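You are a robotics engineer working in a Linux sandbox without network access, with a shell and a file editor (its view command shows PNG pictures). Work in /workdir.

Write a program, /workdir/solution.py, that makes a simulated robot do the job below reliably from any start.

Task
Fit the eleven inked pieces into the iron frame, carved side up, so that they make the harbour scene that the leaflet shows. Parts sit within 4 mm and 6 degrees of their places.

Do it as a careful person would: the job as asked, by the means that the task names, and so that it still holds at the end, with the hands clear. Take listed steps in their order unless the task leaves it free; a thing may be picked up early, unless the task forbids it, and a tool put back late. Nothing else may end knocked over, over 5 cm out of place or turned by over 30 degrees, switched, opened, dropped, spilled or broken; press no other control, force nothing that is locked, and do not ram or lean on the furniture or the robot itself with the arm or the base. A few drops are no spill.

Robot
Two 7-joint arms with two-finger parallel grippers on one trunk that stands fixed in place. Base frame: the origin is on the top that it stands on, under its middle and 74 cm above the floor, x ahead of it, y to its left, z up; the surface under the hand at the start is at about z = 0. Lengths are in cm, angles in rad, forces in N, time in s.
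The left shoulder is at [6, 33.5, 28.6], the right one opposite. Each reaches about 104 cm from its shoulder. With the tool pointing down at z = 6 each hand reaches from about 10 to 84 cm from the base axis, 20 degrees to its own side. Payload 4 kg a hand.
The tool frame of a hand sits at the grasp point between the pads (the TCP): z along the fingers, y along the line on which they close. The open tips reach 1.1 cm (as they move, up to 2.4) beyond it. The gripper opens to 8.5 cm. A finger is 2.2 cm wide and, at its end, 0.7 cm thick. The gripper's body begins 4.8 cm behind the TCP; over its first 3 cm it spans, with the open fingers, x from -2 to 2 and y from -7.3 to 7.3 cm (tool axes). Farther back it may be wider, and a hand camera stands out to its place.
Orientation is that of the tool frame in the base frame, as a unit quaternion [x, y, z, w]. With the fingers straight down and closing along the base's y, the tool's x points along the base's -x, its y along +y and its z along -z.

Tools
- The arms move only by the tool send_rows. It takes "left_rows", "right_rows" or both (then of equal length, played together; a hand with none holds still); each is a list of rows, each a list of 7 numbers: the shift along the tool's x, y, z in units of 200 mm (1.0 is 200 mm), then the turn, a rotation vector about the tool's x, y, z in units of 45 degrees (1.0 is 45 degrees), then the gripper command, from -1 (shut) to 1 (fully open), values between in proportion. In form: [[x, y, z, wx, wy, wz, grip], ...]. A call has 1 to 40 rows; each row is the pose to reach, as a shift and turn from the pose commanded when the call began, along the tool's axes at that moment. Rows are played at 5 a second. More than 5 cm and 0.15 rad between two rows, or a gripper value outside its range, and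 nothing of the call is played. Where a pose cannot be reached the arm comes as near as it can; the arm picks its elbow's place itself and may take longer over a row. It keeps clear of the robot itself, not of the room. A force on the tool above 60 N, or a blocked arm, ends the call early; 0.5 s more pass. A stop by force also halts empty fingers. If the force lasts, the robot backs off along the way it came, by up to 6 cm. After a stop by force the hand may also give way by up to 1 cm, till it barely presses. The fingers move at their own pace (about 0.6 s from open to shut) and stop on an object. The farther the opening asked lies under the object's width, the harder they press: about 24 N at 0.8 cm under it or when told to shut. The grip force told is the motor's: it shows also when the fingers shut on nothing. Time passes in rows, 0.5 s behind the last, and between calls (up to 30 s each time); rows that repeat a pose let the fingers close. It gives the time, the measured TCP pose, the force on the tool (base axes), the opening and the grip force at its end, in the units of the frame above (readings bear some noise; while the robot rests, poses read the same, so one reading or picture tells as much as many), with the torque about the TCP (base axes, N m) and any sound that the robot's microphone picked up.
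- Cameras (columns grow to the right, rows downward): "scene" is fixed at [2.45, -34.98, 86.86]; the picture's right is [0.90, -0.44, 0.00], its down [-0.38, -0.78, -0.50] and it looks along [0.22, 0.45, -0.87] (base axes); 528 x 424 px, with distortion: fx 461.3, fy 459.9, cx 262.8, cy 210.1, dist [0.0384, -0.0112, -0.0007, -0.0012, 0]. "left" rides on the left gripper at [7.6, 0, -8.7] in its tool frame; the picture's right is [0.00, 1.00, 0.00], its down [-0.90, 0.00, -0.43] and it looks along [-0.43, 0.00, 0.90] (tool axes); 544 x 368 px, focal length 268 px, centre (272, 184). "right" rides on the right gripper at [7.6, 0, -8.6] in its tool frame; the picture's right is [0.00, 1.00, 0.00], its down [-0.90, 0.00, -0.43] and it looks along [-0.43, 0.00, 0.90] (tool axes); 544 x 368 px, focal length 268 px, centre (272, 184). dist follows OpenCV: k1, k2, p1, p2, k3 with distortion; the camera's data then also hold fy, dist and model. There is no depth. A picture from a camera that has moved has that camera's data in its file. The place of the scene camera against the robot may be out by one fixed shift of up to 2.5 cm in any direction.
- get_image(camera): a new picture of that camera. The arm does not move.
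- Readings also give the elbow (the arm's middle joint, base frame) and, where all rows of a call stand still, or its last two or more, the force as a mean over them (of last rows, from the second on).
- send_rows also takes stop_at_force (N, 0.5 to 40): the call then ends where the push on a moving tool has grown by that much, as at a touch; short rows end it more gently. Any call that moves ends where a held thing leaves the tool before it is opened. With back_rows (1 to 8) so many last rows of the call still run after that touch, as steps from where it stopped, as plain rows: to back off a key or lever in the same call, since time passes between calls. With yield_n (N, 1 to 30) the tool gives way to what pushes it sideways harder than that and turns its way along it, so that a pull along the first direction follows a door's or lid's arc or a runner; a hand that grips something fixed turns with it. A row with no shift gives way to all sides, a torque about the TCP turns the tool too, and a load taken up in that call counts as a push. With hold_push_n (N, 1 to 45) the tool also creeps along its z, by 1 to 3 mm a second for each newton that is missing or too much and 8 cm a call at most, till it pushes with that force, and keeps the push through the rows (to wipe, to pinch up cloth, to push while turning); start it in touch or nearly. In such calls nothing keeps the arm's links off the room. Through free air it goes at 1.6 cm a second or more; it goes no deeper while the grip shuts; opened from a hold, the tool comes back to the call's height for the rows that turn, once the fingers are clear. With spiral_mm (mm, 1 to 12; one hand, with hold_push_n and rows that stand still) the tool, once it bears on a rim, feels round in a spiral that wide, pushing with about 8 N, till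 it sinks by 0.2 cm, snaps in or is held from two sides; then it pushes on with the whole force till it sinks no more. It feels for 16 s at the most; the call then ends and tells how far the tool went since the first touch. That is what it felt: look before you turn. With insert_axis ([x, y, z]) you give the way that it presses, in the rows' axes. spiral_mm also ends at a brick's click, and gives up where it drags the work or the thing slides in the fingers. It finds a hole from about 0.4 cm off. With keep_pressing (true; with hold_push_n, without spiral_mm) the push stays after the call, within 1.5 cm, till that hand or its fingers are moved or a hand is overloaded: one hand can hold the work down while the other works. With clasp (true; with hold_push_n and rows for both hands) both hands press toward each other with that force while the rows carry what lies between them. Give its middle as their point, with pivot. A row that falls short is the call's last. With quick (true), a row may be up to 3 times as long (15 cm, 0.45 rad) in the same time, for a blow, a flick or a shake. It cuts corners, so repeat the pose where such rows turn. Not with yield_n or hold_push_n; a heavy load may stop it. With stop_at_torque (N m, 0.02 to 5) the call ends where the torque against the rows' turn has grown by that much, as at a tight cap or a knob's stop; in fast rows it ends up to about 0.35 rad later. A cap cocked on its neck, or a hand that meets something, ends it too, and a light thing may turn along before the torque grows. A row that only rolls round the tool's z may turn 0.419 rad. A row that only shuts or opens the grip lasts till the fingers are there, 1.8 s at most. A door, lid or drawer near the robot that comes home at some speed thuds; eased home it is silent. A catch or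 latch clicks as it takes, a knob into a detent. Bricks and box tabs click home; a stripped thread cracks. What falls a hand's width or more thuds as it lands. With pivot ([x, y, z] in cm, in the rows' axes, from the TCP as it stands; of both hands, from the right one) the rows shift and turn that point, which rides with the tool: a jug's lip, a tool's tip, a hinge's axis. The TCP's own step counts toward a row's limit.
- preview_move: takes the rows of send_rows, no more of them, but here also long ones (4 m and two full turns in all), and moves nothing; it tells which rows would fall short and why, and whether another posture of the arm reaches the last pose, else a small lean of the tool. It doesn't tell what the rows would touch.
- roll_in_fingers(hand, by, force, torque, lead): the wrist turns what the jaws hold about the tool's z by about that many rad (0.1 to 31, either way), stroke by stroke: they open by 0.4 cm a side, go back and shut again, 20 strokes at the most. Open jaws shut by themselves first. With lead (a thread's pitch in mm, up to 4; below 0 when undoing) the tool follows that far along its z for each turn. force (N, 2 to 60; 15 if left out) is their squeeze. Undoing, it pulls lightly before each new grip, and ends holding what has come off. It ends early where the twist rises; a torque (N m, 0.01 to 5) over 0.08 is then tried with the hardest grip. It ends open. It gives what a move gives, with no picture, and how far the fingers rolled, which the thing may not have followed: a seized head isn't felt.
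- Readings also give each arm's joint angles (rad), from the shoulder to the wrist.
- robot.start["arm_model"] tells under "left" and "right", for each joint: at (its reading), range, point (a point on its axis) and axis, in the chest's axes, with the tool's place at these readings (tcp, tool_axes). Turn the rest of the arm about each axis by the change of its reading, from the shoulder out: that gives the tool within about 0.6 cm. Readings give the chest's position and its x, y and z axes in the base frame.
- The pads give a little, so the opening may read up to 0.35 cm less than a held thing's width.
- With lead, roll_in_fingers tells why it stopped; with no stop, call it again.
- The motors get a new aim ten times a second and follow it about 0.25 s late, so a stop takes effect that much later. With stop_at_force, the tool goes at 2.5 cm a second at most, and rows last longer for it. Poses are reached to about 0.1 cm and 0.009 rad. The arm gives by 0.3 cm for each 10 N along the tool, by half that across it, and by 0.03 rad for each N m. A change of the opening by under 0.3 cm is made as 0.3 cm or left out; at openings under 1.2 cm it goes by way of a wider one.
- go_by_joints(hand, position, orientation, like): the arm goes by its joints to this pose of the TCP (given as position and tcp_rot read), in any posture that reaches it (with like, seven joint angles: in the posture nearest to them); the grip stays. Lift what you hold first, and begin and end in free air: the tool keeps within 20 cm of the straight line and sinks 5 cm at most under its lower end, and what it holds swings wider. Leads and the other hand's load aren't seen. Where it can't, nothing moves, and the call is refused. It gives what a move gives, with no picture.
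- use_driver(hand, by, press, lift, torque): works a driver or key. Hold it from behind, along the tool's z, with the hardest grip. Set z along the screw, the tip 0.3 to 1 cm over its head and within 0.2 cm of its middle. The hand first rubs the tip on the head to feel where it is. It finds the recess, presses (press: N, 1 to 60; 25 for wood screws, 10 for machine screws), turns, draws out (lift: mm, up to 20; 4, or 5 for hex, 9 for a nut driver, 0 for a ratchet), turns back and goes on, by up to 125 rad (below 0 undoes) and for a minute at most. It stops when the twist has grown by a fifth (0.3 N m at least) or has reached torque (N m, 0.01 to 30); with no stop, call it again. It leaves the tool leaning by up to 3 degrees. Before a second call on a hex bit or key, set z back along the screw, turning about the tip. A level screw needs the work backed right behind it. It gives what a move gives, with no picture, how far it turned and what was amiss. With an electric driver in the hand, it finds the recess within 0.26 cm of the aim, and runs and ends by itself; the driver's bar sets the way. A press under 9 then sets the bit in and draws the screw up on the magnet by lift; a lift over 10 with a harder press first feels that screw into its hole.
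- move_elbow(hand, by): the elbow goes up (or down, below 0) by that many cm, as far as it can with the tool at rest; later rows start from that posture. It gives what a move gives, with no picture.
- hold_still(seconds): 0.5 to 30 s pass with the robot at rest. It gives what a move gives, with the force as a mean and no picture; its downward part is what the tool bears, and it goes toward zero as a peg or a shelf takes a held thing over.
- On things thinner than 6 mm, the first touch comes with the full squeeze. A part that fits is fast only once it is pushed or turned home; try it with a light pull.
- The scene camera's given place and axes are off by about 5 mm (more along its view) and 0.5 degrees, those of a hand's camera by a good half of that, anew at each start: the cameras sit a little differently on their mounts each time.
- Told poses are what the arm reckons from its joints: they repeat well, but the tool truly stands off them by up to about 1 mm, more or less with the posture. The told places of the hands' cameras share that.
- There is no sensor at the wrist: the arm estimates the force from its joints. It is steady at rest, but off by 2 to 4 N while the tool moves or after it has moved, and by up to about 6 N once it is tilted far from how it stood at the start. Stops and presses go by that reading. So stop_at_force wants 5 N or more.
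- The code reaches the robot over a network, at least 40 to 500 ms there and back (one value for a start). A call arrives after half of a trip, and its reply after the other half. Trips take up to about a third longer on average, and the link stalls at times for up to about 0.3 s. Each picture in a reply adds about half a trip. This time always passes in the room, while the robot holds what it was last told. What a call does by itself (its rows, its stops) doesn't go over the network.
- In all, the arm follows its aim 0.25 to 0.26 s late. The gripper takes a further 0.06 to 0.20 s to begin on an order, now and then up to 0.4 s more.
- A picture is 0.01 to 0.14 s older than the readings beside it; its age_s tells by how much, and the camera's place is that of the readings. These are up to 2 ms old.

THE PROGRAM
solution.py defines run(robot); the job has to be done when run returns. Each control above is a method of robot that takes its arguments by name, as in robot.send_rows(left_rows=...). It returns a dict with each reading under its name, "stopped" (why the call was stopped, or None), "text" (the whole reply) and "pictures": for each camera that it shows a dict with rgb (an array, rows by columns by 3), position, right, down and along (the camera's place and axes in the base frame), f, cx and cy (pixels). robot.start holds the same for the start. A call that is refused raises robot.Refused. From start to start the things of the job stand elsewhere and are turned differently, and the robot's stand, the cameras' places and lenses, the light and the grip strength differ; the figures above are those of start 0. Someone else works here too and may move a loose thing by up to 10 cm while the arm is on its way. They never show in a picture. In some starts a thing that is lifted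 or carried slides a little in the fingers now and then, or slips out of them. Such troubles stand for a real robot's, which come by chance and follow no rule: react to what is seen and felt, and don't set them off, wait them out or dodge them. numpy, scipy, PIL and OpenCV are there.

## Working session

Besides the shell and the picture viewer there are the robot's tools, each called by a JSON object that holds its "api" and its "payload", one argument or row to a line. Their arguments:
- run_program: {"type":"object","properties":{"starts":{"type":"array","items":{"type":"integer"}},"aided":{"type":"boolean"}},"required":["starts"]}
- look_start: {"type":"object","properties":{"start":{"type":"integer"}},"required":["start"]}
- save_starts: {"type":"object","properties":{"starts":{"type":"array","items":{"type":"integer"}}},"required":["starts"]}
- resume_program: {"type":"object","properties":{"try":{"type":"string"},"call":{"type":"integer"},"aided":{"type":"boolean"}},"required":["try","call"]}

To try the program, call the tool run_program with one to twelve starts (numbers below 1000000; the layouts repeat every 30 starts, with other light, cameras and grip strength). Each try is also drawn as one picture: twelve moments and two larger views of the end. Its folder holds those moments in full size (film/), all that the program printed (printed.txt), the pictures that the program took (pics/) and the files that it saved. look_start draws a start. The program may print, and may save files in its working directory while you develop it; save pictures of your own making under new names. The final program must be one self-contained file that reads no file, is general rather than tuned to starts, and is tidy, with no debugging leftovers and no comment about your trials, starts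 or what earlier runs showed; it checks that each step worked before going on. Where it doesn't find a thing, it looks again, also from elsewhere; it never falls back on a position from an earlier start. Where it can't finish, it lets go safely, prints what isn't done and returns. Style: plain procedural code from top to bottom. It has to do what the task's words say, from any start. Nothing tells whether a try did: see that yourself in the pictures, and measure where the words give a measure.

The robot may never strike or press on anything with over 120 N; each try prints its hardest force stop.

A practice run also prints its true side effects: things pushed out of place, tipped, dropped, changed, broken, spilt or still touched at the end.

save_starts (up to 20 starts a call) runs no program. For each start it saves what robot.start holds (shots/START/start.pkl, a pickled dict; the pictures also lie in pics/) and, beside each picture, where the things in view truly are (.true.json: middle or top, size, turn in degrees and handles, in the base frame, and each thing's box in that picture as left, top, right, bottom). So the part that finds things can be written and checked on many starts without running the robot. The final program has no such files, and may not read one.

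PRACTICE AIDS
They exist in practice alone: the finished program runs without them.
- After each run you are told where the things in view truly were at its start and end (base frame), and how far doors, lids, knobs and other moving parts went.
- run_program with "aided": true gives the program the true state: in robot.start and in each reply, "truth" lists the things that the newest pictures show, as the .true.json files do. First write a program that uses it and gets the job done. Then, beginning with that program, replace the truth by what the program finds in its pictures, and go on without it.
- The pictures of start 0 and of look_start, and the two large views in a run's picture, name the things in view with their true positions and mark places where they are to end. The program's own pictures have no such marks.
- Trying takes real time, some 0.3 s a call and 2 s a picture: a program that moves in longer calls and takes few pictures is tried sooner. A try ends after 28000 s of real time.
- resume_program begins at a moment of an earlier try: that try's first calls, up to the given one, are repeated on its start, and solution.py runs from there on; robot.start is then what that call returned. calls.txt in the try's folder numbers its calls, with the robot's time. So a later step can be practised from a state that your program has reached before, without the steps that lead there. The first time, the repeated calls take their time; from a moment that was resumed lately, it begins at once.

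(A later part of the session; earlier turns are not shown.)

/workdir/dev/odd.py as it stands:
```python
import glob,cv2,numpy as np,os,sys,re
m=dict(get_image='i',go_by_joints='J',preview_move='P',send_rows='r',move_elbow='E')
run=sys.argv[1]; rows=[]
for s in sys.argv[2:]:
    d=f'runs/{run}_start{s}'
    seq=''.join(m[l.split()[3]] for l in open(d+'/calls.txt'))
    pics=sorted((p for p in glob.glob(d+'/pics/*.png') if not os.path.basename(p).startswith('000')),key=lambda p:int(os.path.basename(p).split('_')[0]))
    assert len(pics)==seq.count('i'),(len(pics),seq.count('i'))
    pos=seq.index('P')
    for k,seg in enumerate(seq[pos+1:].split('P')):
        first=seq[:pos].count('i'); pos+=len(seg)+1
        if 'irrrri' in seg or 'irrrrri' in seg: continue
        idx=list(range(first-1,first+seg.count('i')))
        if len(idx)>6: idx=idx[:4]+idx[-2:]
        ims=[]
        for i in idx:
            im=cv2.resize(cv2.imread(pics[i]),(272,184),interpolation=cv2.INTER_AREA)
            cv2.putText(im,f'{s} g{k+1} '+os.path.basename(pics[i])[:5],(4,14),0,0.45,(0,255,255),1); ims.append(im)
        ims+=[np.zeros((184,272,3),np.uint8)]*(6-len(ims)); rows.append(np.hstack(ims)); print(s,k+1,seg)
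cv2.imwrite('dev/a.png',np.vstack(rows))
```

{"api": "run_program", "payload": {
  "starts": [91,93,97,99,103,106,107,109,111,115,116,119]
}}

```text
start 91: the program ran to its end; ended at 608 s after 276 calls; force stops 0; side effects: none; picture: runs/023_start91/film.png
truly, at the start (base frame, cm): iron frame middle [30.0, 14.0, 1.6], turned -90.0 degrees; reed piece middle [32.5, -2.5, 2.0], turned -82.0 degrees; wave piece middle [44.8, 50.2, 1.5], turned -34.0 degrees; fish piece middle [11.5, -15.1, 1.1], turned 92.0 degrees; pebble piece middle [41.8, 35.6, 2.0], turned -35.0 degrees; hill piece middle [21.0, 40.6, 2.0], turned 81.0 degrees; boat piece middle [35.8, -12.7, 2.0], turned -99.0 degrees; tower piece middle [44.2, 24.4, 2.0], turned 99.0 degrees; cloud piece middle [42.5, 5.3, 2.0], turned 110.0 degrees; gull piece middle [10.4, 23.7, 1.1], turned -126.0 degrees; sun piece middle [7.9, 6.3, 1.1], turned -68.0 degrees; ray piece middle [32.1, 44.6, 2.0], turned 24.0 degrees; puzzle block leaflet middle [59.2, 17.2, 13.3], turned -90.0 degrees; puzzle work board middle [32.5, 14.0, 0.5], turned -90.0 degrees; yellow t-shirt middle [42.3, -34.7, 3.5], its own corners (two of the hem, then the upper outer ends) [[34.5, -35.4, 0.5], [41.7, -34.4, 0.6], [47.3, -44.8, 0.5], [36.9, -27.1, 0.5]], the middle of its top edge [50.8, -37.1, 0.9], 21% lying open; washing tub middle [42.0, -36.0, 4.3], turned -90.0 degrees
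truly, at the end (base frame, cm): iron frame middle [30.0, 14.0, 1.6], turned -90.0 degrees; reed piece middle [25.8, 20.0, 2.4], turned -90.0 degrees; wave piece middle [25.8, 16.2, 2.4], turned -90.0 degrees; fish piece middle [25.9, 12.0, 2.4], turned -90.0 degrees; pebble piece middle [25.8, 8.0, 2.4], turned -89.0 degrees; hill piece middle [30.1, 19.4, 2.4], turned -90.0 degrees; boat piece middle [30.0, 14.1, 2.4], turned -90.0 degrees; tower piece middle [30.1, 8.7, 2.4], turned -90.0 degrees; cloud piece middle [34.2, 20.1, 2.4], turned -90.0 degrees; gull piece middle [34.2, 16.3, 2.4], turned -90.0 degrees; sun piece middle [34.2, 11.9, 2.4], turned -90.0 degrees; ray piece middle [34.2, 7.9, 2.4], turned -90.0 degrees; yellow t-shirt middle [42.3, -34.7, 3.5], its own corners (two of the hem, then the upper outer ends) [[34.5, -35.4, 0.5], [41.7, -34.4, 0.6], [47.3, -44.8, 0.5], [36.9, -27.1, 0.5]], the middle of its top edge [50.8, -37.1, 0.9], 21% lying open; washing tub middle [42.0, -36.0, 4.3], turned -90.0 degrees; puzzle work board middle [32.5, 14.0, 0.5], turned -90.0 degrees; puzzle block leaflet middle [59.2, 17.2, 13.3], turned -90.0 degrees
All pieces are in place.

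start 93: the program ran to its end; ended at 976 s after 394 calls; force stops 0; side effects: none; picture: runs/023_start93/film.png
truly, at the start (base frame, cm): iron frame middle [24.5, 15.7, 1.6], turned 1.0 degrees; reed piece middle [36.2, 2.6, 2.0], turned 106.0 degrees; wave piece middle [52.3, 46.4, 1.8], turned 46.0 degrees; fish piece middle [29.8, -21.0, 1.7], turned -5.0 degrees; pebble piece middle [40.7, 21.4, 2.0], turned 113.0 degrees; hill piece middle [28.2, 40.9, 2.0], turned 6.0 degrees; boat piece middle [45.9, -18.7, 2.0], turned -166.0 degrees; tower piece middle [48.7, 34.2, 2.0], turned -83.0 degrees; cloud piece middle [47.6, 7.0, 2.0], turned 35.0 degrees; gull piece middle [26.0, 31.6, 2.0], turned -42.0 degrees; sun piece middle [11.8, -3.0, 1.1], turned 120.0 degrees; ray piece middle [40.0, 37.9, 2.0], turned 42.0 degrees; yellow t-shirt middle [47.3, -34.7, 3.5], its own corners (two of the hem, then the upper outer ends) [[39.5, -35.4, 0.5], [46.7, -34.4, 0.6], [52.3, -44.8, 0.5], [41.9, -27.1, 0.5]], the middle of its top edge [55.8, -37.1, 0.9], 21% lying open; puzzle work board middle [37.7, 14.0, 0.5], turned -90.0 degrees; washing tub middle [47.0, -36.0, 4.3], turned -90.0 degrees; puzzle block leaflet middle [64.3, 15.1, 13.3], turned -89.0 degrees
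truly, at the end (base frame, cm): iron frame middle [24.5, 15.7, 1.6], turned 1.0 degrees; reed piece middle [30.6, 19.9, 2.4], turned -179.0 degrees; wave piece middle [26.8, 20.0, 2.4], turned -179.0 degrees; fish piece middle [22.6, 19.9, 2.4], turned -180.0 degrees; pebble piece middle [18.5, 19.8, 2.4], turned -180.0 degrees; hill piece middle [30.0, 15.7, 2.4], turned -179.0 degrees; boat piece middle [24.6, 15.7, 2.4], turned -180.0 degrees; tower piece middle [19.3, 15.6, 2.4], turned -179.0 degrees; cloud piece middle [30.7, 11.6, 2.4], turned -179.0 degrees; gull piece middle [26.8, 11.5, 2.4], turned -179.0 degrees; sun piece middle [22.2, 11.5, 2.4], turned -179.0 degrees; ray piece middle [18.5, 11.4, 2.4], turned -179.0 degrees; yellow t-shirt middle [47.3, -34.7, 3.5], its own corners (two of the hem, then the upper outer ends) [[39.5, -35.4, 0.5], [46.7, -34.4, 0.6], [52.3, -44.8, 0.5], [41.9, -27.1, 0.5]], the middle of its top edge [55.8, -37.1, 0.9], 21% lying open; washing tub middle [47.0, -36.0, 4.3], turned -90.0 degrees; puzzle work board middle [37.7, 14.0, 0.5], turned -90.0 degrees
All pieces are in place.

start 97: the program ran to its end; ended at 958 s after 379 calls; force stops 0; side effects: none; picture: runs/023_start97/film.png
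truly, at the start (base frame, cm): iron frame middle [26.9, 6.0, 1.6], turned -4.0 degrees; reed piece middle [42.3, 7.8, 2.0], turned -151.0 degrees; wave piece middle [47.0, 33.4, 2.0], turned 166.0 degrees; fish piece middle [25.4, -27.0, 2.0], turned 91.0 degrees; pebble piece middle [32.9, 22.0, 2.0], turned -104.0 degrees; hill piece middle [20.7, 27.6, 2.0], turned 31.0 degrees; boat piece middle [33.8, -23.5, 2.0], turned 28.0 degrees; tower piece middle [42.4, 21.6, 2.0], turned -100.0 degrees; cloud piece middle [34.9, -10.6, 2.0], turned 27.0 degrees; gull piece middle [17.0, 19.2, 1.6], turned 156.0 degrees; sun piece middle [19.4, -12.0, 2.0], turned 127.0 degrees; ray piece middle [30.8, 31.9, 2.0], turned 177.0 degrees; puzzle block leaflet middle [58.8, 4.0, 13.3], turned -90.0 degrees; puzzle work board middle [32.3, 5.5, 0.5], turned -92.0 degrees; yellow t-shirt middle [42.3, -44.7, 3.5], its own corners (two of the hem, then the upper outer ends) [[34.5, -45.4, 0.5], [41.7, -44.4, 0.6], [47.4, -54.8, 0.5], [36.9, -37.1, 0.5]], the middle of its top edge [50.8, -47.1, 0.9], 21% lying open; washing tub middle [42.0, -46.0, 4.3], turned -90.0 degrees
truly, at the end (base frame, cm): iron frame middle [26.9, 6.0, 1.6], turned -4.0 degrees; reed piece middle [20.5, 2.2, 2.4], turned -4.0 degrees; wave piece middle [24.3, 2.0, 2.4], turned -4.0 degrees; fish piece middle [28.6, 1.7, 2.4], turned -4.0 degrees; pebble piece middle [32.6, 1.3, 2.4], turned -4.0 degrees; hill piece middle [21.5, 6.4, 2.4], turned -4.0 degrees; boat piece middle [26.8, 6.1, 2.4], turned -4.0 degrees; tower piece middle [32.2, 5.7, 2.4], turned -4.0 degrees; cloud piece middle [21.1, 10.6, 2.4], turned -4.0 degrees; gull piece middle [25.0, 10.4, 2.4], turned -4.0 degrees;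 sun piece middle [29.3, 10.1, 2.4], turned -4.0 degrees; ray piece middle [33.3, 9.8, 2.4], turned -4.0 degrees; yellow t-shirt middle [42.3, -44.7, 3.5], its own corners (two of the hem, then the upper outer ends) [[34.5, -45.4, 0.5], [41.7, -44.4, 0.6], [47.4, -54.8, 0.5], [36.9, -37.1, 0.5]], the middle of its top edge [50.8, -47.1, 0.9], 21% lying open; washing tub middle [42.0, -46.0, 4.3], turned -90.0 degrees; puzzle work board middle [32.3, 5.5, 0.5], turned -92.0 degrees
All pieces are in place.

start 99: the program ran to its end; ended at 590 s after 259 calls; force stops 0; side effects: none; picture: runs/023_start99/film.png
truly, at the start (base frame, cm): iron frame middle [32.5, -0.5, 1.6], turned 163.0 degrees; reed piece middle [38.3, -16.7, 2.0], turned -81.0 degrees; wave piece middle [51.9, 34.8, 1.7], turned 65.0 degrees; pebble piece middle [37.9, 16.3, 2.0], turned -101.0 degrees; hill piece middle [25.2, 26.4, 2.0], turned -175.0 degrees; boat piece middle [45.4, -33.4, 2.0], turned -169.0 degrees; tower piece middle [47.4, 16.4, 2.0], turned -97.0 degrees; cloud piece middle [48.8, 4.1, 2.0], turned -34.0 degrees; gull piece middle [25.7, 15.4, 2.0], turned -159.0 degrees; sun piece middle [11.3, -8.4, 1.1], turned -13.0 degrees; ray piece middle [49.1, 26.8, 2.0], turned -170.0 degrees; yellow t-shirt middle [47.3, -49.7, 3.5], its own corners (two of the hem, then the upper outer ends) [[39.5, -50.4, 0.5], [46.7, -49.4, 0.6], [52.4, -59.8, 0.5], [41.9, -42.1, 0.5]], the middle of its top edge [55.8, -52.1, 0.9], 21% lying open; puzzle work board middle [38.1, -0.2, 0.5], turned -89.0 degrees; washing tub middle [47.0, -51.0, 4.3], turned -90.0 degrees; puzzle block leaflet middle [63.8, -1.0, 13.3], turned -90.0 degrees
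truly, at the end (base frame, cm): iron frame middle [32.5, -0.5, 1.6], turned 163.0 degrees; reed piece middle [25.5, -2.7, 2.4], turned -17.0 degrees; wave piece middle [29.2, -3.8, 2.4], turned -18.0 degrees; fish piece middle [33.3, -5.0, 2.4], turned -17.0 degrees; pebble piece middle [37.1, -6.3, 2.4], turned -17.0 degrees; hill piece middle [27.4, 1.1, 2.4], turned -17.0 degrees; boat piece middle [32.5, -0.4, 2.4], turned -17.0 degrees; tower piece middle [37.6, -2.0, 2.4], turned -18.0 degrees; cloud piece middle [27.9, 5.3, 2.4], turned -17.0 degrees; gull piece middle [31.7, 4.2, 2.4], turned -17.0 degrees; sun piece middle [35.9, 2.9, 2.4], turned -17.0 degrees; ray piece middle [39.5, 1.8, 2.4], turned -17.0 degrees; yellow t-shirt middle [47.3, -49.7, 3.5], its own corners (two of the hem, then the upper outer ends) [[39.5, -50.4, 0.5], [46.7, -49.4, 0.6], [52.4, -59.8, 0.5], [41.9, -42.1, 0.5]], the middle of its top edge [55.8, -52.1, 0.9], 21% lying open; washing tub middle [47.0, -51.0, 4.3], turned -90.0 degrees; puzzle work board middle [38.1, -0.2, 0.5], turned -89.0 degrees
All pieces are in place.

start 103: the program ran to its end; ended at 567 s after 270 calls; force stops 0; side effects: none; picture: runs/023_start103/film.png
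truly, at the start (base frame, cm): iron frame middle [25.0, -1.0, 1.6], turned -90.0 degrees; reed piece middle [27.5, -17.5, 2.0], turned -82.0 degrees; wave piece middle [41.2, 33.8, 1.8], turned 11.0 degrees; fish piece middle [14.8, -27.3, 2.0], turned 143.0 degrees; pebble piece middle [39.0, 6.4, 2.0], turned -48.0 degrees; boat piece middle [39.2, -30.3, 2.0], turned -81.0 degrees; tower piece middle [37.0, 15.5, 2.0], turned -98.0 degrees; cloud piece middle [37.0, -17.5, 2.0], turned -6.0 degrees; gull piece middle [6.7, 17.4, 1.1], turned -89.0 degrees; sun piece middle [10.3, 3.5, 1.1], turned -85.0 degrees; ray piece middle [27.2, 29.8, 2.0], turned 43.0 degrees; puzzle block leaflet middle [53.8, -1.0, 13.3], turned -90.0 degrees; yellow t-shirt middle [37.3, -49.7, 3.5], its own corners (two of the hem, then the upper outer ends) [[29.5, -50.4, 0.5], [36.7, -49.4, 0.6], [42.4, -59.8, 0.5], [31.9, -42.1, 0.5]], the middle of its top edge [45.8, -52.1, 0.9], 21% lying open; washing tub middle [37.0, -51.0, 4.3], turned -90.0 degrees; puzzle work board middle [27.5, -1.0, 0.5], turned -90.0 degrees
truly, at the end (base frame, cm): iron frame middle [25.0, -1.0, 1.6], turned -90.0 degrees; reed piece middle [20.8, 5.1, 2.4], turned -89.0 degrees; wave piece middle [20.8, 1.3, 2.4], turned -90.0 degrees; fish piece middle [20.8, -3.0, 2.4], turned -90.0 degrees; pebble piece middle [20.7, -7.0, 2.4], turned -90.0 degrees; hill piece middle [25.1, 4.5, 2.4], turned -90.0 degrees; boat piece middle [25.1, -0.9, 2.4], turned -90.0 degrees; tower piece middle [25.1, -6.3, 2.4], turned -90.0 degrees; cloud piece middle [29.2, 5.0, 2.4], turned -90.0 degrees; gull piece middle [29.2, 1.1, 2.4], turned -90.0 degrees; sun piece middle [29.2, -3.2, 2.4], turned -90.0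 degrees; ray piece middle [29.2, -7.1, 2.4], turned -90.0 degrees; yellow t-shirt middle [37.3, -49.7, 3.5], its own corners (two of the hem, then the upper outer ends) [[29.5, -50.4, 0.5], [36.7, -49.4, 0.6], [42.4, -59.8, 0.5], [31.9, -42.1, 0.5]], the middle of its top edge [45.8, -52.1, 0.9], 21% lying open; washing tub middle [37.0, -51.0, 4.3], turned -90.0 degrees; puzzle work board middle [27.5, -1.0, 0.5], turned -90.0 degrees
All pieces are in place.

start 106: the program ran to its end; ended at 569 s after 233 calls; force stops 0; side effects: none; picture: runs/023_start106/film.png
truly, at the start (base frame, cm): iron frame middle [30.9, 8.9, 1.6], turned -27.0 degrees; reed piece middle [37.5, -7.5, 2.0], turned -82.0 degrees; wave piece middle [49.3, 39.8, 2.0], turned 84.0 degrees; fish piece middle [13.2, -21.2, 1.1], turned -58.0 degrees; pebble piece middle [39.8, 28.0, 2.0], turned -41.0 degrees; hill piece middle [24.8, 35.9, 2.0], turned -11.0 degrees; boat piece middle [43.6, -18.6, 2.0], turned -120.0 degrees; tower piece middle [48.3, 21.2, 2.0], turned -48.0 degrees; cloud piece middle [48.4, -0.6, 2.0], turned 5.0 degrees; gull piece middle [31.0, 25.2, 2.0], turned -94.0 degrees; sun piece middle [13.5, -7.4, 1.1], turned 122.0 degrees; ray piece middle [36.0, 39.1, 2.0], turned -144.0 degrees; puzzle block leaflet middle [63.8, 9.0, 13.3], turned -90.0 degrees; puzzle work board middle [37.5, 9.0, 0.5], turned -90.0 degrees; yellow t-shirt middle [47.3, -39.7, 3.5], its own corners (two of the hem, then the upper outer ends) [[39.5, -40.4, 0.5], [46.7, -39.4, 0.6], [52.3, -49.8, 0.5], [41.9, -32.1, 0.5]], the middle of its top edge [55.8, -42.1, 0.9], 21% lying open; washing tub middle [47.0, -41.0, 4.3], turned -90.0 degrees
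truly, at the end (base frame, cm): iron frame middle [30.9, 8.9, 1.6], turned -27.0 degrees; reed piece middle [23.6, 8.0, 2.4], turned -27.0 degrees; wave piece middle [26.9, 6.2, 2.4], turned -27.0 degrees; fish piece middle [30.8, 4.3, 2.4], turned -27.0 degrees; pebble piece middle [34.3, 2.4, 2.4], turned -28.0 degrees; hill piece middle [26.1, 11.4, 2.4], turned -27.0 degrees; boat piece middle [30.8, 9.0, 2.4], turned -27.0 degrees; tower piece middle [35.7, 6.5, 2.4], turned -28.0 degrees; cloud piece middle [27.4, 15.4, 2.4], turned -27.0 degrees; gull piece middle [30.8, 13.7, 2.4], turned -27.0 degrees; sun piece middle [34.7, 11.8, 2.4], turned -27.0 degrees; ray piece middle [38.3, 9.9, 2.4], turned -27.0 degrees; yellow t-shirt middle [47.3, -39.7, 3.5], its own corners (two of the hem, then the upper outer ends) [[39.5, -40.4, 0.5], [46.7, -39.4, 0.6], [52.3, -49.8, 0.5], [41.9, -32.1, 0.5]], the middle of its top edge [55.8, -42.1, 0.9], 21% lying open; washing tub middle [47.0, -41.0, 4.3], turned -90.0 degrees; puzzle work board middle [37.5, 9.0, 0.5], turned -90.0 degrees
All pieces are in place.

start 107: the program ran to its end; ended at 680 s after 321 calls; force stops 0; side effects: none; picture: runs/023_start107/film.png
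truly, at the start (base frame, cm): iron frame middle [35.0, 9.0, 1.6], turned -90.0 degrees; reed piece middle [37.5, -7.5, 2.0], turned -82.0 degrees; wave piece middle [48.0, 42.5, 2.0], turned -7.0 degrees; fish piece middle [28.0, -26.1, 1.6], turned 81.0 degrees; pebble piece middle [37.5, 25.5, 2.0], turned -102.0 degrees; hill piece middle [28.0, 36.0, 2.0], turned 6.0 degrees; boat piece middle [45.4, -18.3, 2.0], turned -165.0 degrees; tower piece middle [47.6, 26.8, 2.0], turned 85.0 degrees; cloud piece middle [47.0, -7.5, 2.0], turned -6.0 degrees; gull piece middle [22.1, 25.5, 1.6], turned 79.0 degrees; sun piece middle [21.4, 12.7, 1.5], turned 174.0 degrees; ray piece middle [38.8, 43.7, 1.8], turned 97.0 degrees; puzzle block leaflet middle [63.6, 10.6, 13.3], turned -92.0 degrees; puzzle work board middle [37.5, 9.0, 0.5], turned -90.0 degrees; yellow t-shirt middle [47.3, -39.7, 3.5], its own corners (two of the hem, then the upper outer ends) [[39.5, -40.4, 0.5], [46.7, -39.4, 0.6], [52.3, -49.8, 0.5], [41.9, -32.1, 0.5]], the middle of its top edge [55.8, -42.1, 0.9], 21% lying open; washing tub middle [47.0, -41.0, 4.3], turned -90.0 degrees
truly, at the end (base frame, cm): iron frame middle [35.0, 9.0, 1.6], turned -90.0 degrees; reed piece middle [30.8, 15.0, 2.4], turned -90.0 degrees; wave piece middle [30.8, 11.2, 2.4], turned -90.0 degrees; fish piece middle [30.8, 7.0, 2.4], turned -90.0 degrees; pebble piece middle [30.8, 3.0, 2.4], turned -89.0 degrees; hill piece middle [35.0, 14.5, 2.4], turned -90.0 degrees; boat piece middle [35.0, 9.1, 2.4], turned -90.0 degrees; tower piece middle [35.1, 3.6, 2.4], turned -90.0 degrees; cloud piece middle [39.1, 15.1, 2.4], turned -90.0 degrees; gull piece middle [39.3, 11.3, 2.4], turned -90.0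 degrees; sun piece middle [39.2, 6.9, 2.4], turned -90.0 degrees; ray piece middle [39.2, 3.0, 2.4], turned -90.0 degrees; yellow t-shirt middle [47.3, -39.7, 3.5], its own corners (two of the hem, then the upper outer ends) [[39.5, -40.4, 0.5], [46.7, -39.4, 0.6], [52.3, -49.8, 0.5], [41.9, -32.1, 0.5]], the middle of its top edge [55.8, -42.1, 0.9], 21% lying open; washing tub middle [47.0, -41.0, 4.3], turned -90.0 degrees; puzzle work board middle [37.5, 9.0, 0.5], turned -90.0 degrees
All pieces are in place.

start 109: the program ran to its end; ended at 643 s after 256 calls; force stops 0; side effects: none; picture: runs/023_start109/film.png
truly, at the start (base frame, cm): iron frame middle [30.0, 9.0, 1.6], turned -90.0 degrees; reed piece middle [32.5, -7.5, 2.0], turned -82.0 degrees; wave piece middle [42.8, 46.5, 1.1], turned 132.0 degrees; fish piece middle [13.0, -23.8, 1.1], turned 118.0 degrees; pebble piece middle [43.6, 29.1, 2.0], turned 80.0 degrees; hill piece middle [20.5, 29.5, 2.0], turned 102.0 degrees; boat piece middle [33.8, -22.6, 2.0], turned -90.0 degrees; tower piece middle [44.6, 5.1, 2.0], turned -176.0 degrees; cloud piece middle [44.3, -13.6, 2.0], turned 106.0 degrees; gull piece middle [14.1, 17.9, 1.1], turned 70.0 degrees; sun piece middle [11.6, -6.4, 1.1], turned -89.0 degrees; ray piece middle [30.6, 43.7, 1.8], turned 41.0 degrees; puzzle block leaflet middle [58.8, 9.0, 13.3], turned -90.0 degrees; puzzle work board middle [32.5, 9.0, 0.5], turned -90.0 degrees; yellow t-shirt middle [42.3, -39.7, 3.5], its own corners (two of the hem, then the upper outer ends) [[34.5, -40.4, 0.5], [41.7, -39.4, 0.6], [47.3, -49.8, 0.5], [36.9, -32.1, 0.5]], the middle of its top edge [50.8, -42.1, 0.9], 21% lying open; washing tub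 middle [42.0, -41.0, 4.3], turned -90.0 degrees
truly, at the end (base frame, cm): iron frame middle [30.0, 9.0, 1.6], turned -90.0 degrees; reed piece middle [25.8, 15.1, 2.4], turned -90.0 degrees; wave piece middle [25.7, 11.2, 2.4], turned -90.0 degrees; fish piece middle [25.8, 7.0, 2.4], turned -90.0 degrees; pebble piece middle [25.8, 2.8, 2.4], turned -90.0 degrees; hill piece middle [30.1, 14.5, 2.4], turned -90.0 degrees; boat piece middle [30.0, 9.1, 2.4], turned -90.0 degrees; tower piece middle [30.0, 3.8, 2.4], turned -90.0 degrees; cloud piece middle [34.2, 15.1, 2.4], turned -90.0 degrees; gull piece middle [34.2, 11.3, 2.4], turned -90.0 degrees; sun piece middle [34.2, 6.7, 2.4], turned -90.0 degrees; ray piece middle [34.2, 2.9, 2.4], turned -90.0 degrees; yellow t-shirt middle [42.3, -39.7, 3.5], its own corners (two of the hem, then the upper outer ends) [[34.5, -40.4, 0.5], [41.7, -39.4, 0.6], [47.3, -49.8, 0.5], [36.9, -32.1, 0.5]], the middle of its top edge [50.8, -42.1, 0.9], 21% lying open; washing tub middle [42.0, -41.0, 4.3], turned -90.0 degrees; puzzle work board middle [32.5, 9.0, 0.5], turned -90.0 degrees
All pieces are in place.

start 111: the program ran to its end; ended at 754 s after 280 calls; force stops 0; side effects: none; picture: runs/023_start111/film.png
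truly, at the start (base frame, cm): iron frame middle [19.6, 7.9, 1.6], turned -92.0 degrees; reed piece middle [37.9, 1.6, 2.0], turned 64.0 degrees; wave piece middle [33.0, 45.9, 1.4], turned -41.0 degrees; fish piece middle [20.1, -19.8, 2.0], turned -62.0 degrees; pebble piece middle [34.2, 12.6, 2.0], turned -138.0 degrees; hill piece middle [27.8, 35.0, 2.0], turned -128.0 degrees; boat piece middle [38.7, -18.0, 2.0], turned -165.0 degrees; tower piece middle [42.8, 17.5, 2.0], turned -42.0 degrees; cloud piece middle [42.0, -7.5, 2.0], turned -6.0 degrees; gull piece middle [17.5, 22.7, 1.7], turned 59.0 degrees; sun piece middle [10.5, -7.8, 1.1], turned 128.0 degrees; ray piece middle [44.3, 37.8, 2.0], turned -96.0 degrees; puzzle block leaflet middle [58.3, 6.0, 13.3], turned -91.0 degrees; yellow t-shirt middle [42.3, -39.7, 3.5], its own corners (two of the hem, then the upper outer ends) [[34.5, -40.4, 0.5], [41.7, -39.4, 0.6], [47.3, -49.8, 0.5], [36.9, -32.1, 0.5]], the middle of its top edge [50.8, -42.1, 0.9], 21% lying open; puzzle work board middle [32.5, 9.0, 0.5], turned -90.0 degrees; washing tub middle [42.0, -41.0, 4.3], turned -90.0 degrees
truly, at the end (base frame, cm): iron frame middle [19.6, 7.9, 1.6], turned -92.0 degrees; reed piece middle [15.7, 14.2, 2.4], turned -92.0 degrees; wave piece middle [15.6, 10.4, 2.4], turned -92.0 degrees; fish piece middle [15.4, 6.1, 2.4], turned -93.0 degrees; pebble piece middle [15.2, 2.0, 2.4], turned -92.0 degrees; hill piece middle [19.9, 13.4, 2.4], turned -92.0 degrees; boat piece middle [19.7, 8.0, 2.4], turned -92.0 degrees; tower piece middle [19.4, 2.6, 2.4], turned -92.0 degrees; cloud piece middle [24.1, 13.8, 2.4], turned -92.0 degrees; gull piece middle [23.9, 9.9, 2.4], turned -93.0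 degrees; sun piece middle [23.7, 5.5, 2.4], turned -93.0 degrees; ray piece middle [23.6, 1.7, 2.4], turned -92.0 degrees; yellow t-shirt middle [42.3, -39.7, 3.5], its own corners (two of the hem, then the upper outer ends) [[34.5, -40.4, 0.5], [41.7, -39.4, 0.6], [47.3, -49.8, 0.5], [36.9, -32.1, 0.5]], the middle of its top edge [50.8, -42.1, 0.9], 21% lying open; washing tub middle [42.0, -41.0, 4.3], turned -90.0 degrees; puzzle work board middle [32.5, 9.0, 0.5], turned -90.0 degrees
All pieces are in place.

start 115: the program ran to its end; ended at 598 s after 258 calls; force stops 0; side effects: none; picture: runs/023_start115/film.png
truly, at the start (base frame, cm): iron frame middle [19.3, -2.5, 1.6], turned 95.0 degrees; reed piece middle [43.3, 3.6, 2.0], turned 25.0 degrees; wave piece middle [34.0, 35.6, 1.5], turned -54.0 degrees; fish piece middle [21.7, -30.4, 2.0], turned -98.0 degrees; pebble piece middle [32.5, 15.5, 2.0], turned -102.0 degrees; boat piece middle [31.8, -33.2, 2.0], turned -15.0 degrees; tower piece middle [42.0, 13.5, 2.0], turned -81.0 degrees; cloud piece middle [33.1, -2.8, 2.0], turned -178.0 degrees; sun piece middle [27.3, -20.5, 2.0], turned 25.0 degrees; ray piece middle [29.9, 24.9, 2.0], turned 15.0 degrees; puzzle block leaflet middle [58.1, 1.0, 13.3], turned -90.0 degrees; yellow t-shirt middle [42.2, -49.7, 3.5], its own corners (two of the hem, then the upper outer ends) [[34.5, -50.4, 0.5], [41.7, -49.5, 0.6], [47.3, -59.8, 0.5], [36.8, -42.2, 0.5]], the middle of its top edge [50.8, -52.1, 0.9], 21% lying open; puzzle work board middle [32.5, -1.0, 0.5], turned -90.0 degrees; washing tub middle [42.0, -51.0, 4.3], turned -90.0 degrees
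truly, at the end (base frame, cm): iron frame middle [19.3, -2.5, 1.6], turned 95.0 degrees; reed piece middle [14.6, 3.2, 2.4], turned -85.0 degrees; wave piece middle [14.9, -0.5, 2.4], turned -85.0 degrees; fish piece middle [15.3, -4.8, 2.4], turned -86.0 degrees; pebble piece middle [15.7, -8.9, 2.4], turned -86.0 degrees; hill piece middle [18.8, 2.9, 2.4], turned -86.0 degrees; boat piece middle [19.3, -2.5, 2.4], turned -85.0 degrees; tower piece middle [19.8, -7.9, 2.4], turned -85.0 degrees; cloud piece middle [23.0, 3.9, 2.4], turned -85.0 degrees; gull piece middle [23.3, 0.0, 2.4], turned -85.0 degrees; sun piece middle [23.7, -4.4, 2.4], turned -85.0 degrees; ray piece middle [24.1, -8.1, 2.4], turned -85.0 degrees; yellow t-shirt middle [42.2, -49.7, 3.5], its own corners (two of the hem, then the upper outer ends) [[34.5, -50.4, 0.5], [41.7, -49.5, 0.6], [47.3, -59.8, 0.5], [36.8, -42.2, 0.5]], the middle of its top edge [50.8, -52.1, 0.9], 21% lying open; washing tub middle [42.0, -51.0, 4.3], turned -90.0 degrees; puzzle work board middle [32.5, -1.0, 0.5], turned -90.0 degrees
All pieces are in place.

start 116: the program ran to its end; ended at 640 s after 265 calls; force stops 0; side effects: none; picture: runs/023_start116/film.png
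truly, at the start (base frame, cm): iron frame middle [23.7, 5.6, 1.6], turned -24.0 degrees; reed piece middle [48.3, 2.6, 2.0], turned -83.0 degrees; wave piece middle [50.9, 39.6, 2.0], turned 174.0 degrees; fish piece middle [29.0, -22.2, 2.0], turned -164.0 degrees; pebble piece middle [39.3, 22.6, 2.0], turned -40.0 degrees; hill piece middle [22.8, 36.7, 1.8], turned 158.0 degrees; boat piece middle [47.7, -15.9, 2.0], turned -72.0 degrees; tower piece middle [47.0, 25.5, 2.0], turned -98.0 degrees; cloud piece middle [49.0, -7.4, 2.0], turned -75.0 degrees; gull piece middle [21.8, 21.7, 1.6], turned 150.0 degrees; sun piece middle [13.0, -10.3, 1.1], turned -68.0 degrees; ray piece middle [39.0, 41.6, 2.0], turned -157.0 degrees; puzzle block leaflet middle [63.3, 8.0, 13.3], turned -90.0 degrees; puzzle work board middle [37.5, 9.0, 0.5], turned -90.0 degrees; yellow t-shirt middle [47.3, -39.7, 3.5], its own corners (two of the hem, then the upper outer ends) [[39.5, -40.4, 0.5], [46.7, -39.4, 0.6], [52.3, -49.8, 0.5], [41.9, -32.1, 0.5]], the middle of its top edge [55.8, -42.1, 0.9], 21% lying open; washing tub middle [47.0, -41.0, 4.3], turned -90.0 degrees
truly, at the end (base frame, cm): iron frame middle [23.7, 5.6, 1.6], turned -24.0 degrees; reed piece middle [16.4, 4.4, 2.4], turned -24.0 degrees; wave piece middle [19.9, 2.7, 2.4], turned -25.0 degrees; fish piece middle [23.9, 0.9, 2.4], turned -24.0 degrees; pebble piece middle [27.5, -0.7, 2.4], turned -25.0 degrees; hill piece middle [18.8, 7.9, 2.4], turned -24.0 degrees; boat piece middle [23.7, 5.6, 2.4], turned -24.0 degrees; tower piece middle [28.6, 3.4, 2.4], turned -25.0 degrees; cloud piece middle [19.8, 11.9, 2.4], turned -24.0 degrees; gull piece middle [23.3, 10.4, 2.4], turned -24.0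 degrees; sun piece middle [27.3, 8.6, 2.4], turned -24.0 degrees; ray piece middle [30.8, 7.1, 2.4], turned -24.0 degrees; yellow t-shirt middle [47.3, -39.7, 3.5], its own corners (two of the hem, then the upper outer ends) [[39.5, -40.4, 0.5], [46.7, -39.4, 0.6], [52.3, -49.8, 0.5], [41.9, -32.1, 0.5]], the middle of its top edge [55.8, -42.1, 0.9], 21% lying open; washing tub middle [47.0, -41.0, 4.3], turned -90.0 degrees; puzzle work board middle [37.5, 9.0, 0.5], turned -90.0 degrees
All pieces are in place.

start 119: the program ran to its end; ended at 529 s after 228 calls; force stops 0; side effects: none; picture: runs/023_start119/film.png
truly, at the start (base frame, cm): iron frame middle [32.5, 1.3, 1.6], turned -2.0 degrees; reed piece middle [35.6, -12.6, 2.0], turned -145.0 degrees; wave piece middle [46.7, 35.8, 1.1], turned -157.0 degrees; fish piece middle [27.8, -34.8, 2.0], turned 34.0 degrees; pebble piece middle [49.2, -8.2, 2.0], turned 169.0 degrees; hill piece middle [28.0, 26.0, 2.0], turned 6.0 degrees; boat piece middle [43.8, -31.8, 2.0], turned -132.0 degrees; tower piece middle [48.7, 6.4, 2.0], turned 21.0 degrees; cloud piece middle [46.7, -23.0, 2.0], turned -137.0 degrees; gull piece middle [24.1, 16.7, 2.0], turned -94.0 degrees; sun piece middle [35.1, -23.8, 2.0], turned 25.0 degrees; ray piece middle [37.6, 36.4, 1.1], turned -60.0 degrees; puzzle block leaflet middle [64.6, 0.4, 13.3], turned -91.0 degrees; puzzle work board middle [37.5, -1.0, 0.5], turned -90.0 degrees; yellow t-shirt middle [47.2, -49.7, 3.5], its own corners (two of the hem, then the upper outer ends) [[39.5, -50.4, 0.5], [46.7, -49.5, 0.6], [52.3, -59.8, 0.5], [41.8, -42.2, 0.5]], the middle of its top edge [55.8, -52.1, 0.9], 21% lying open; washing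 tub middle [47.0, -51.0, 4.3], turned -90.0 degrees
truly, at the end (base frame, cm): iron frame middle [32.5, 1.3, 1.6], turned -2.0 degrees; reed piece middle [26.2, -2.6, 2.4], turned -2.0 degrees; wave piece middle [30.0, -2.9, 2.4], turned -2.0 degrees; fish piece middle [34.3, -3.0, 2.4], turned -2.0 degrees; pebble piece middle [38.3, -3.2, 2.4], turned -2.0 degrees; hill piece middle [27.0, 1.6, 2.4], turned -2.0 degrees; boat piece middle [32.4, 1.3, 2.4], turned -2.0 degrees; tower piece middle [37.7, 1.1, 2.4], turned -2.0 degrees; cloud piece middle [26.6, 5.8, 2.4], turned -2.0 degrees; gull piece middle [30.4, 5.6, 2.4], turned -2.0 degrees; sun piece middle [34.8, 5.5, 2.4], turned -2.0 degrees; ray piece middle [38.8, 5.3, 2.4], turned -2.0 degrees; yellow t-shirt middle [47.2, -49.7, 3.5], its own corners (two of the hem, then the upper outer ends) [[39.5, -50.4, 0.5], [46.7, -49.5, 0.6], [52.3, -59.8, 0.5], [41.8, -42.2, 0.5]], the middle of its top edge [55.8, -52.1, 0.9], 21% lying open; washing tub middle [47.0, -51.0, 4.3], turned -90.0 degrees; puzzle work board middle [37.5, -1.0, 0.5], turned -90.0 degrees
All pieces are in place.
```

```bash
cd /workdir; cmp solution.py runs/023_start119/solution.py && echo same; python dev/odd.py 023 91 93 97 99 103 106 107 109 111 115 116 119; python - <<'E'
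import glob,cv2,numpy as np,os
rows=[]
for s in [93,115]:
    pics=sorted((p for p in glob.glob(f'runs/023_start{s}/pics/*_right.png')),key=lambda p:int(os.path.basename(p).split('_')[0]))
    rows.append(np.hstack([cv2.imread(p) for p in pics[9:11]]))
im=np.vstack(rows); cv2.imwrite('dev/b.png',(255*(im/255.)**0.6).astype(np.uint8))
E
```

```text
same
93 10 rrrirJiJri
93 11 rrrirJiJri
97 1 rrrirJirri
97 4 rrrrrJrirriJiJiJiJiJiJiJiJiJiJiJiJJri
97 6 rrrrirJirriJiJiJiJiJiJiJiJiJiJiJiJri
97 14 rrririrri
99 11 rrrrirJirri
103 1 rrrrriJri
107 2 rrrrirrrrrrrrrrrrrrrirJrri
109 9 rrrirJirJirri
116 2 rrrriJri
116 9 rrrrriri
```

View /workdir/dev/a.png

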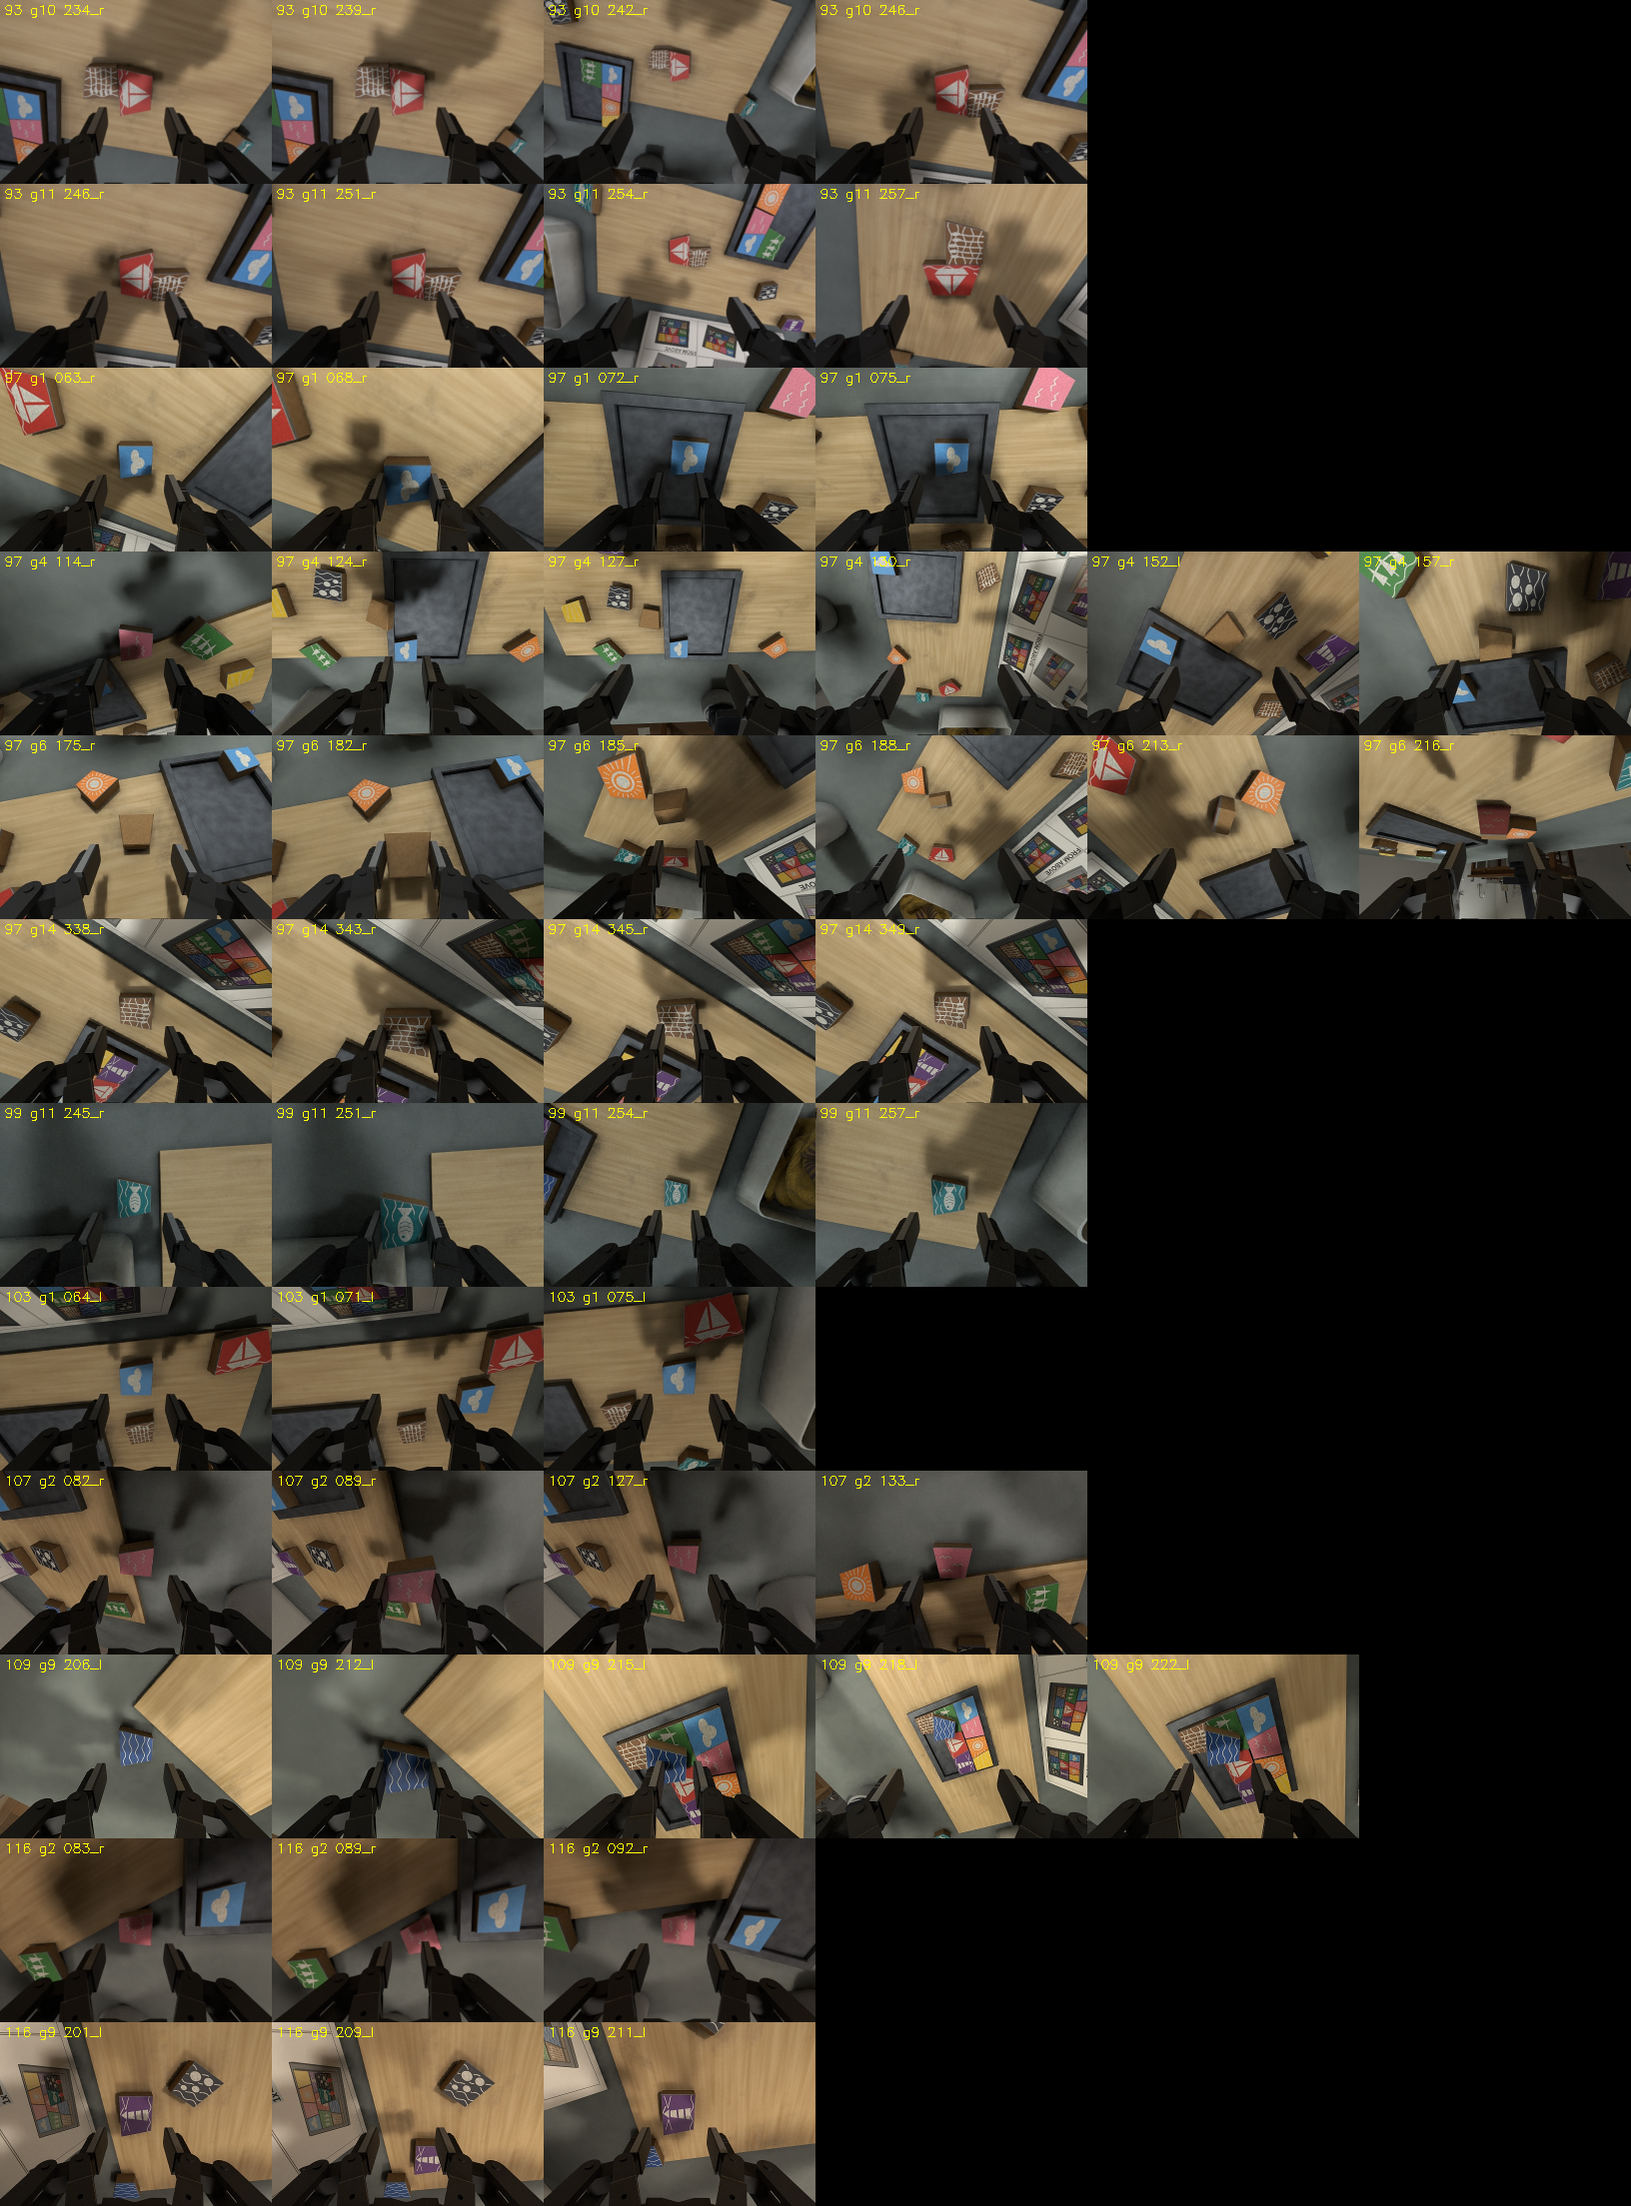

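View /workdir/dev/b.png

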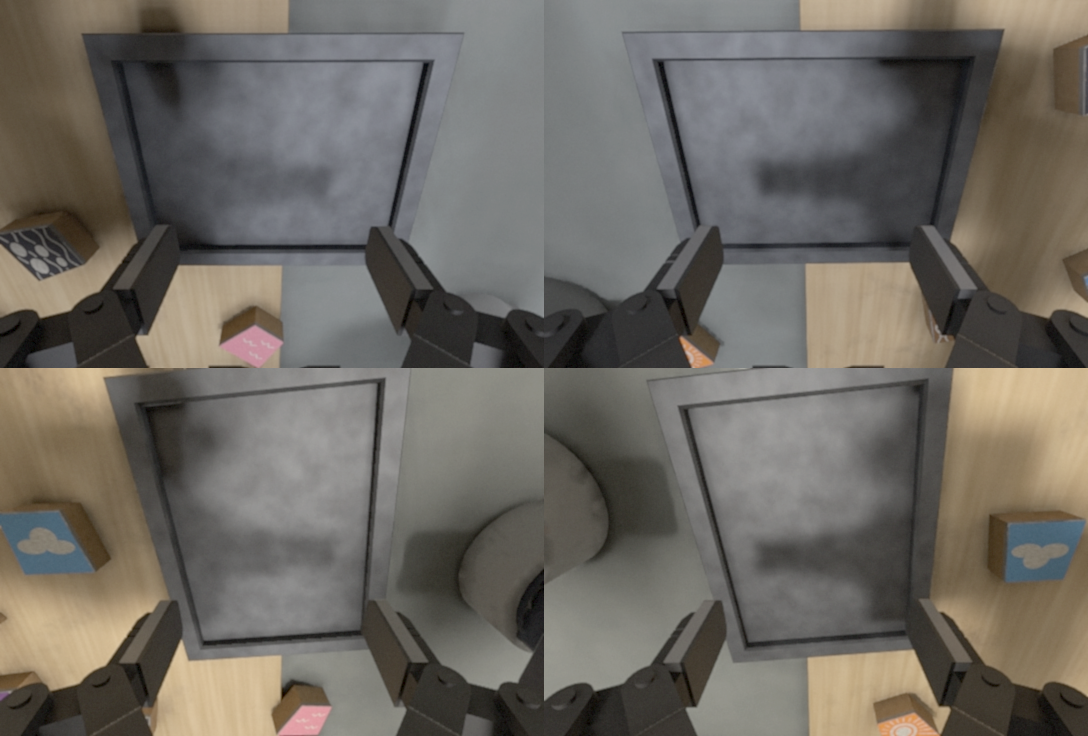

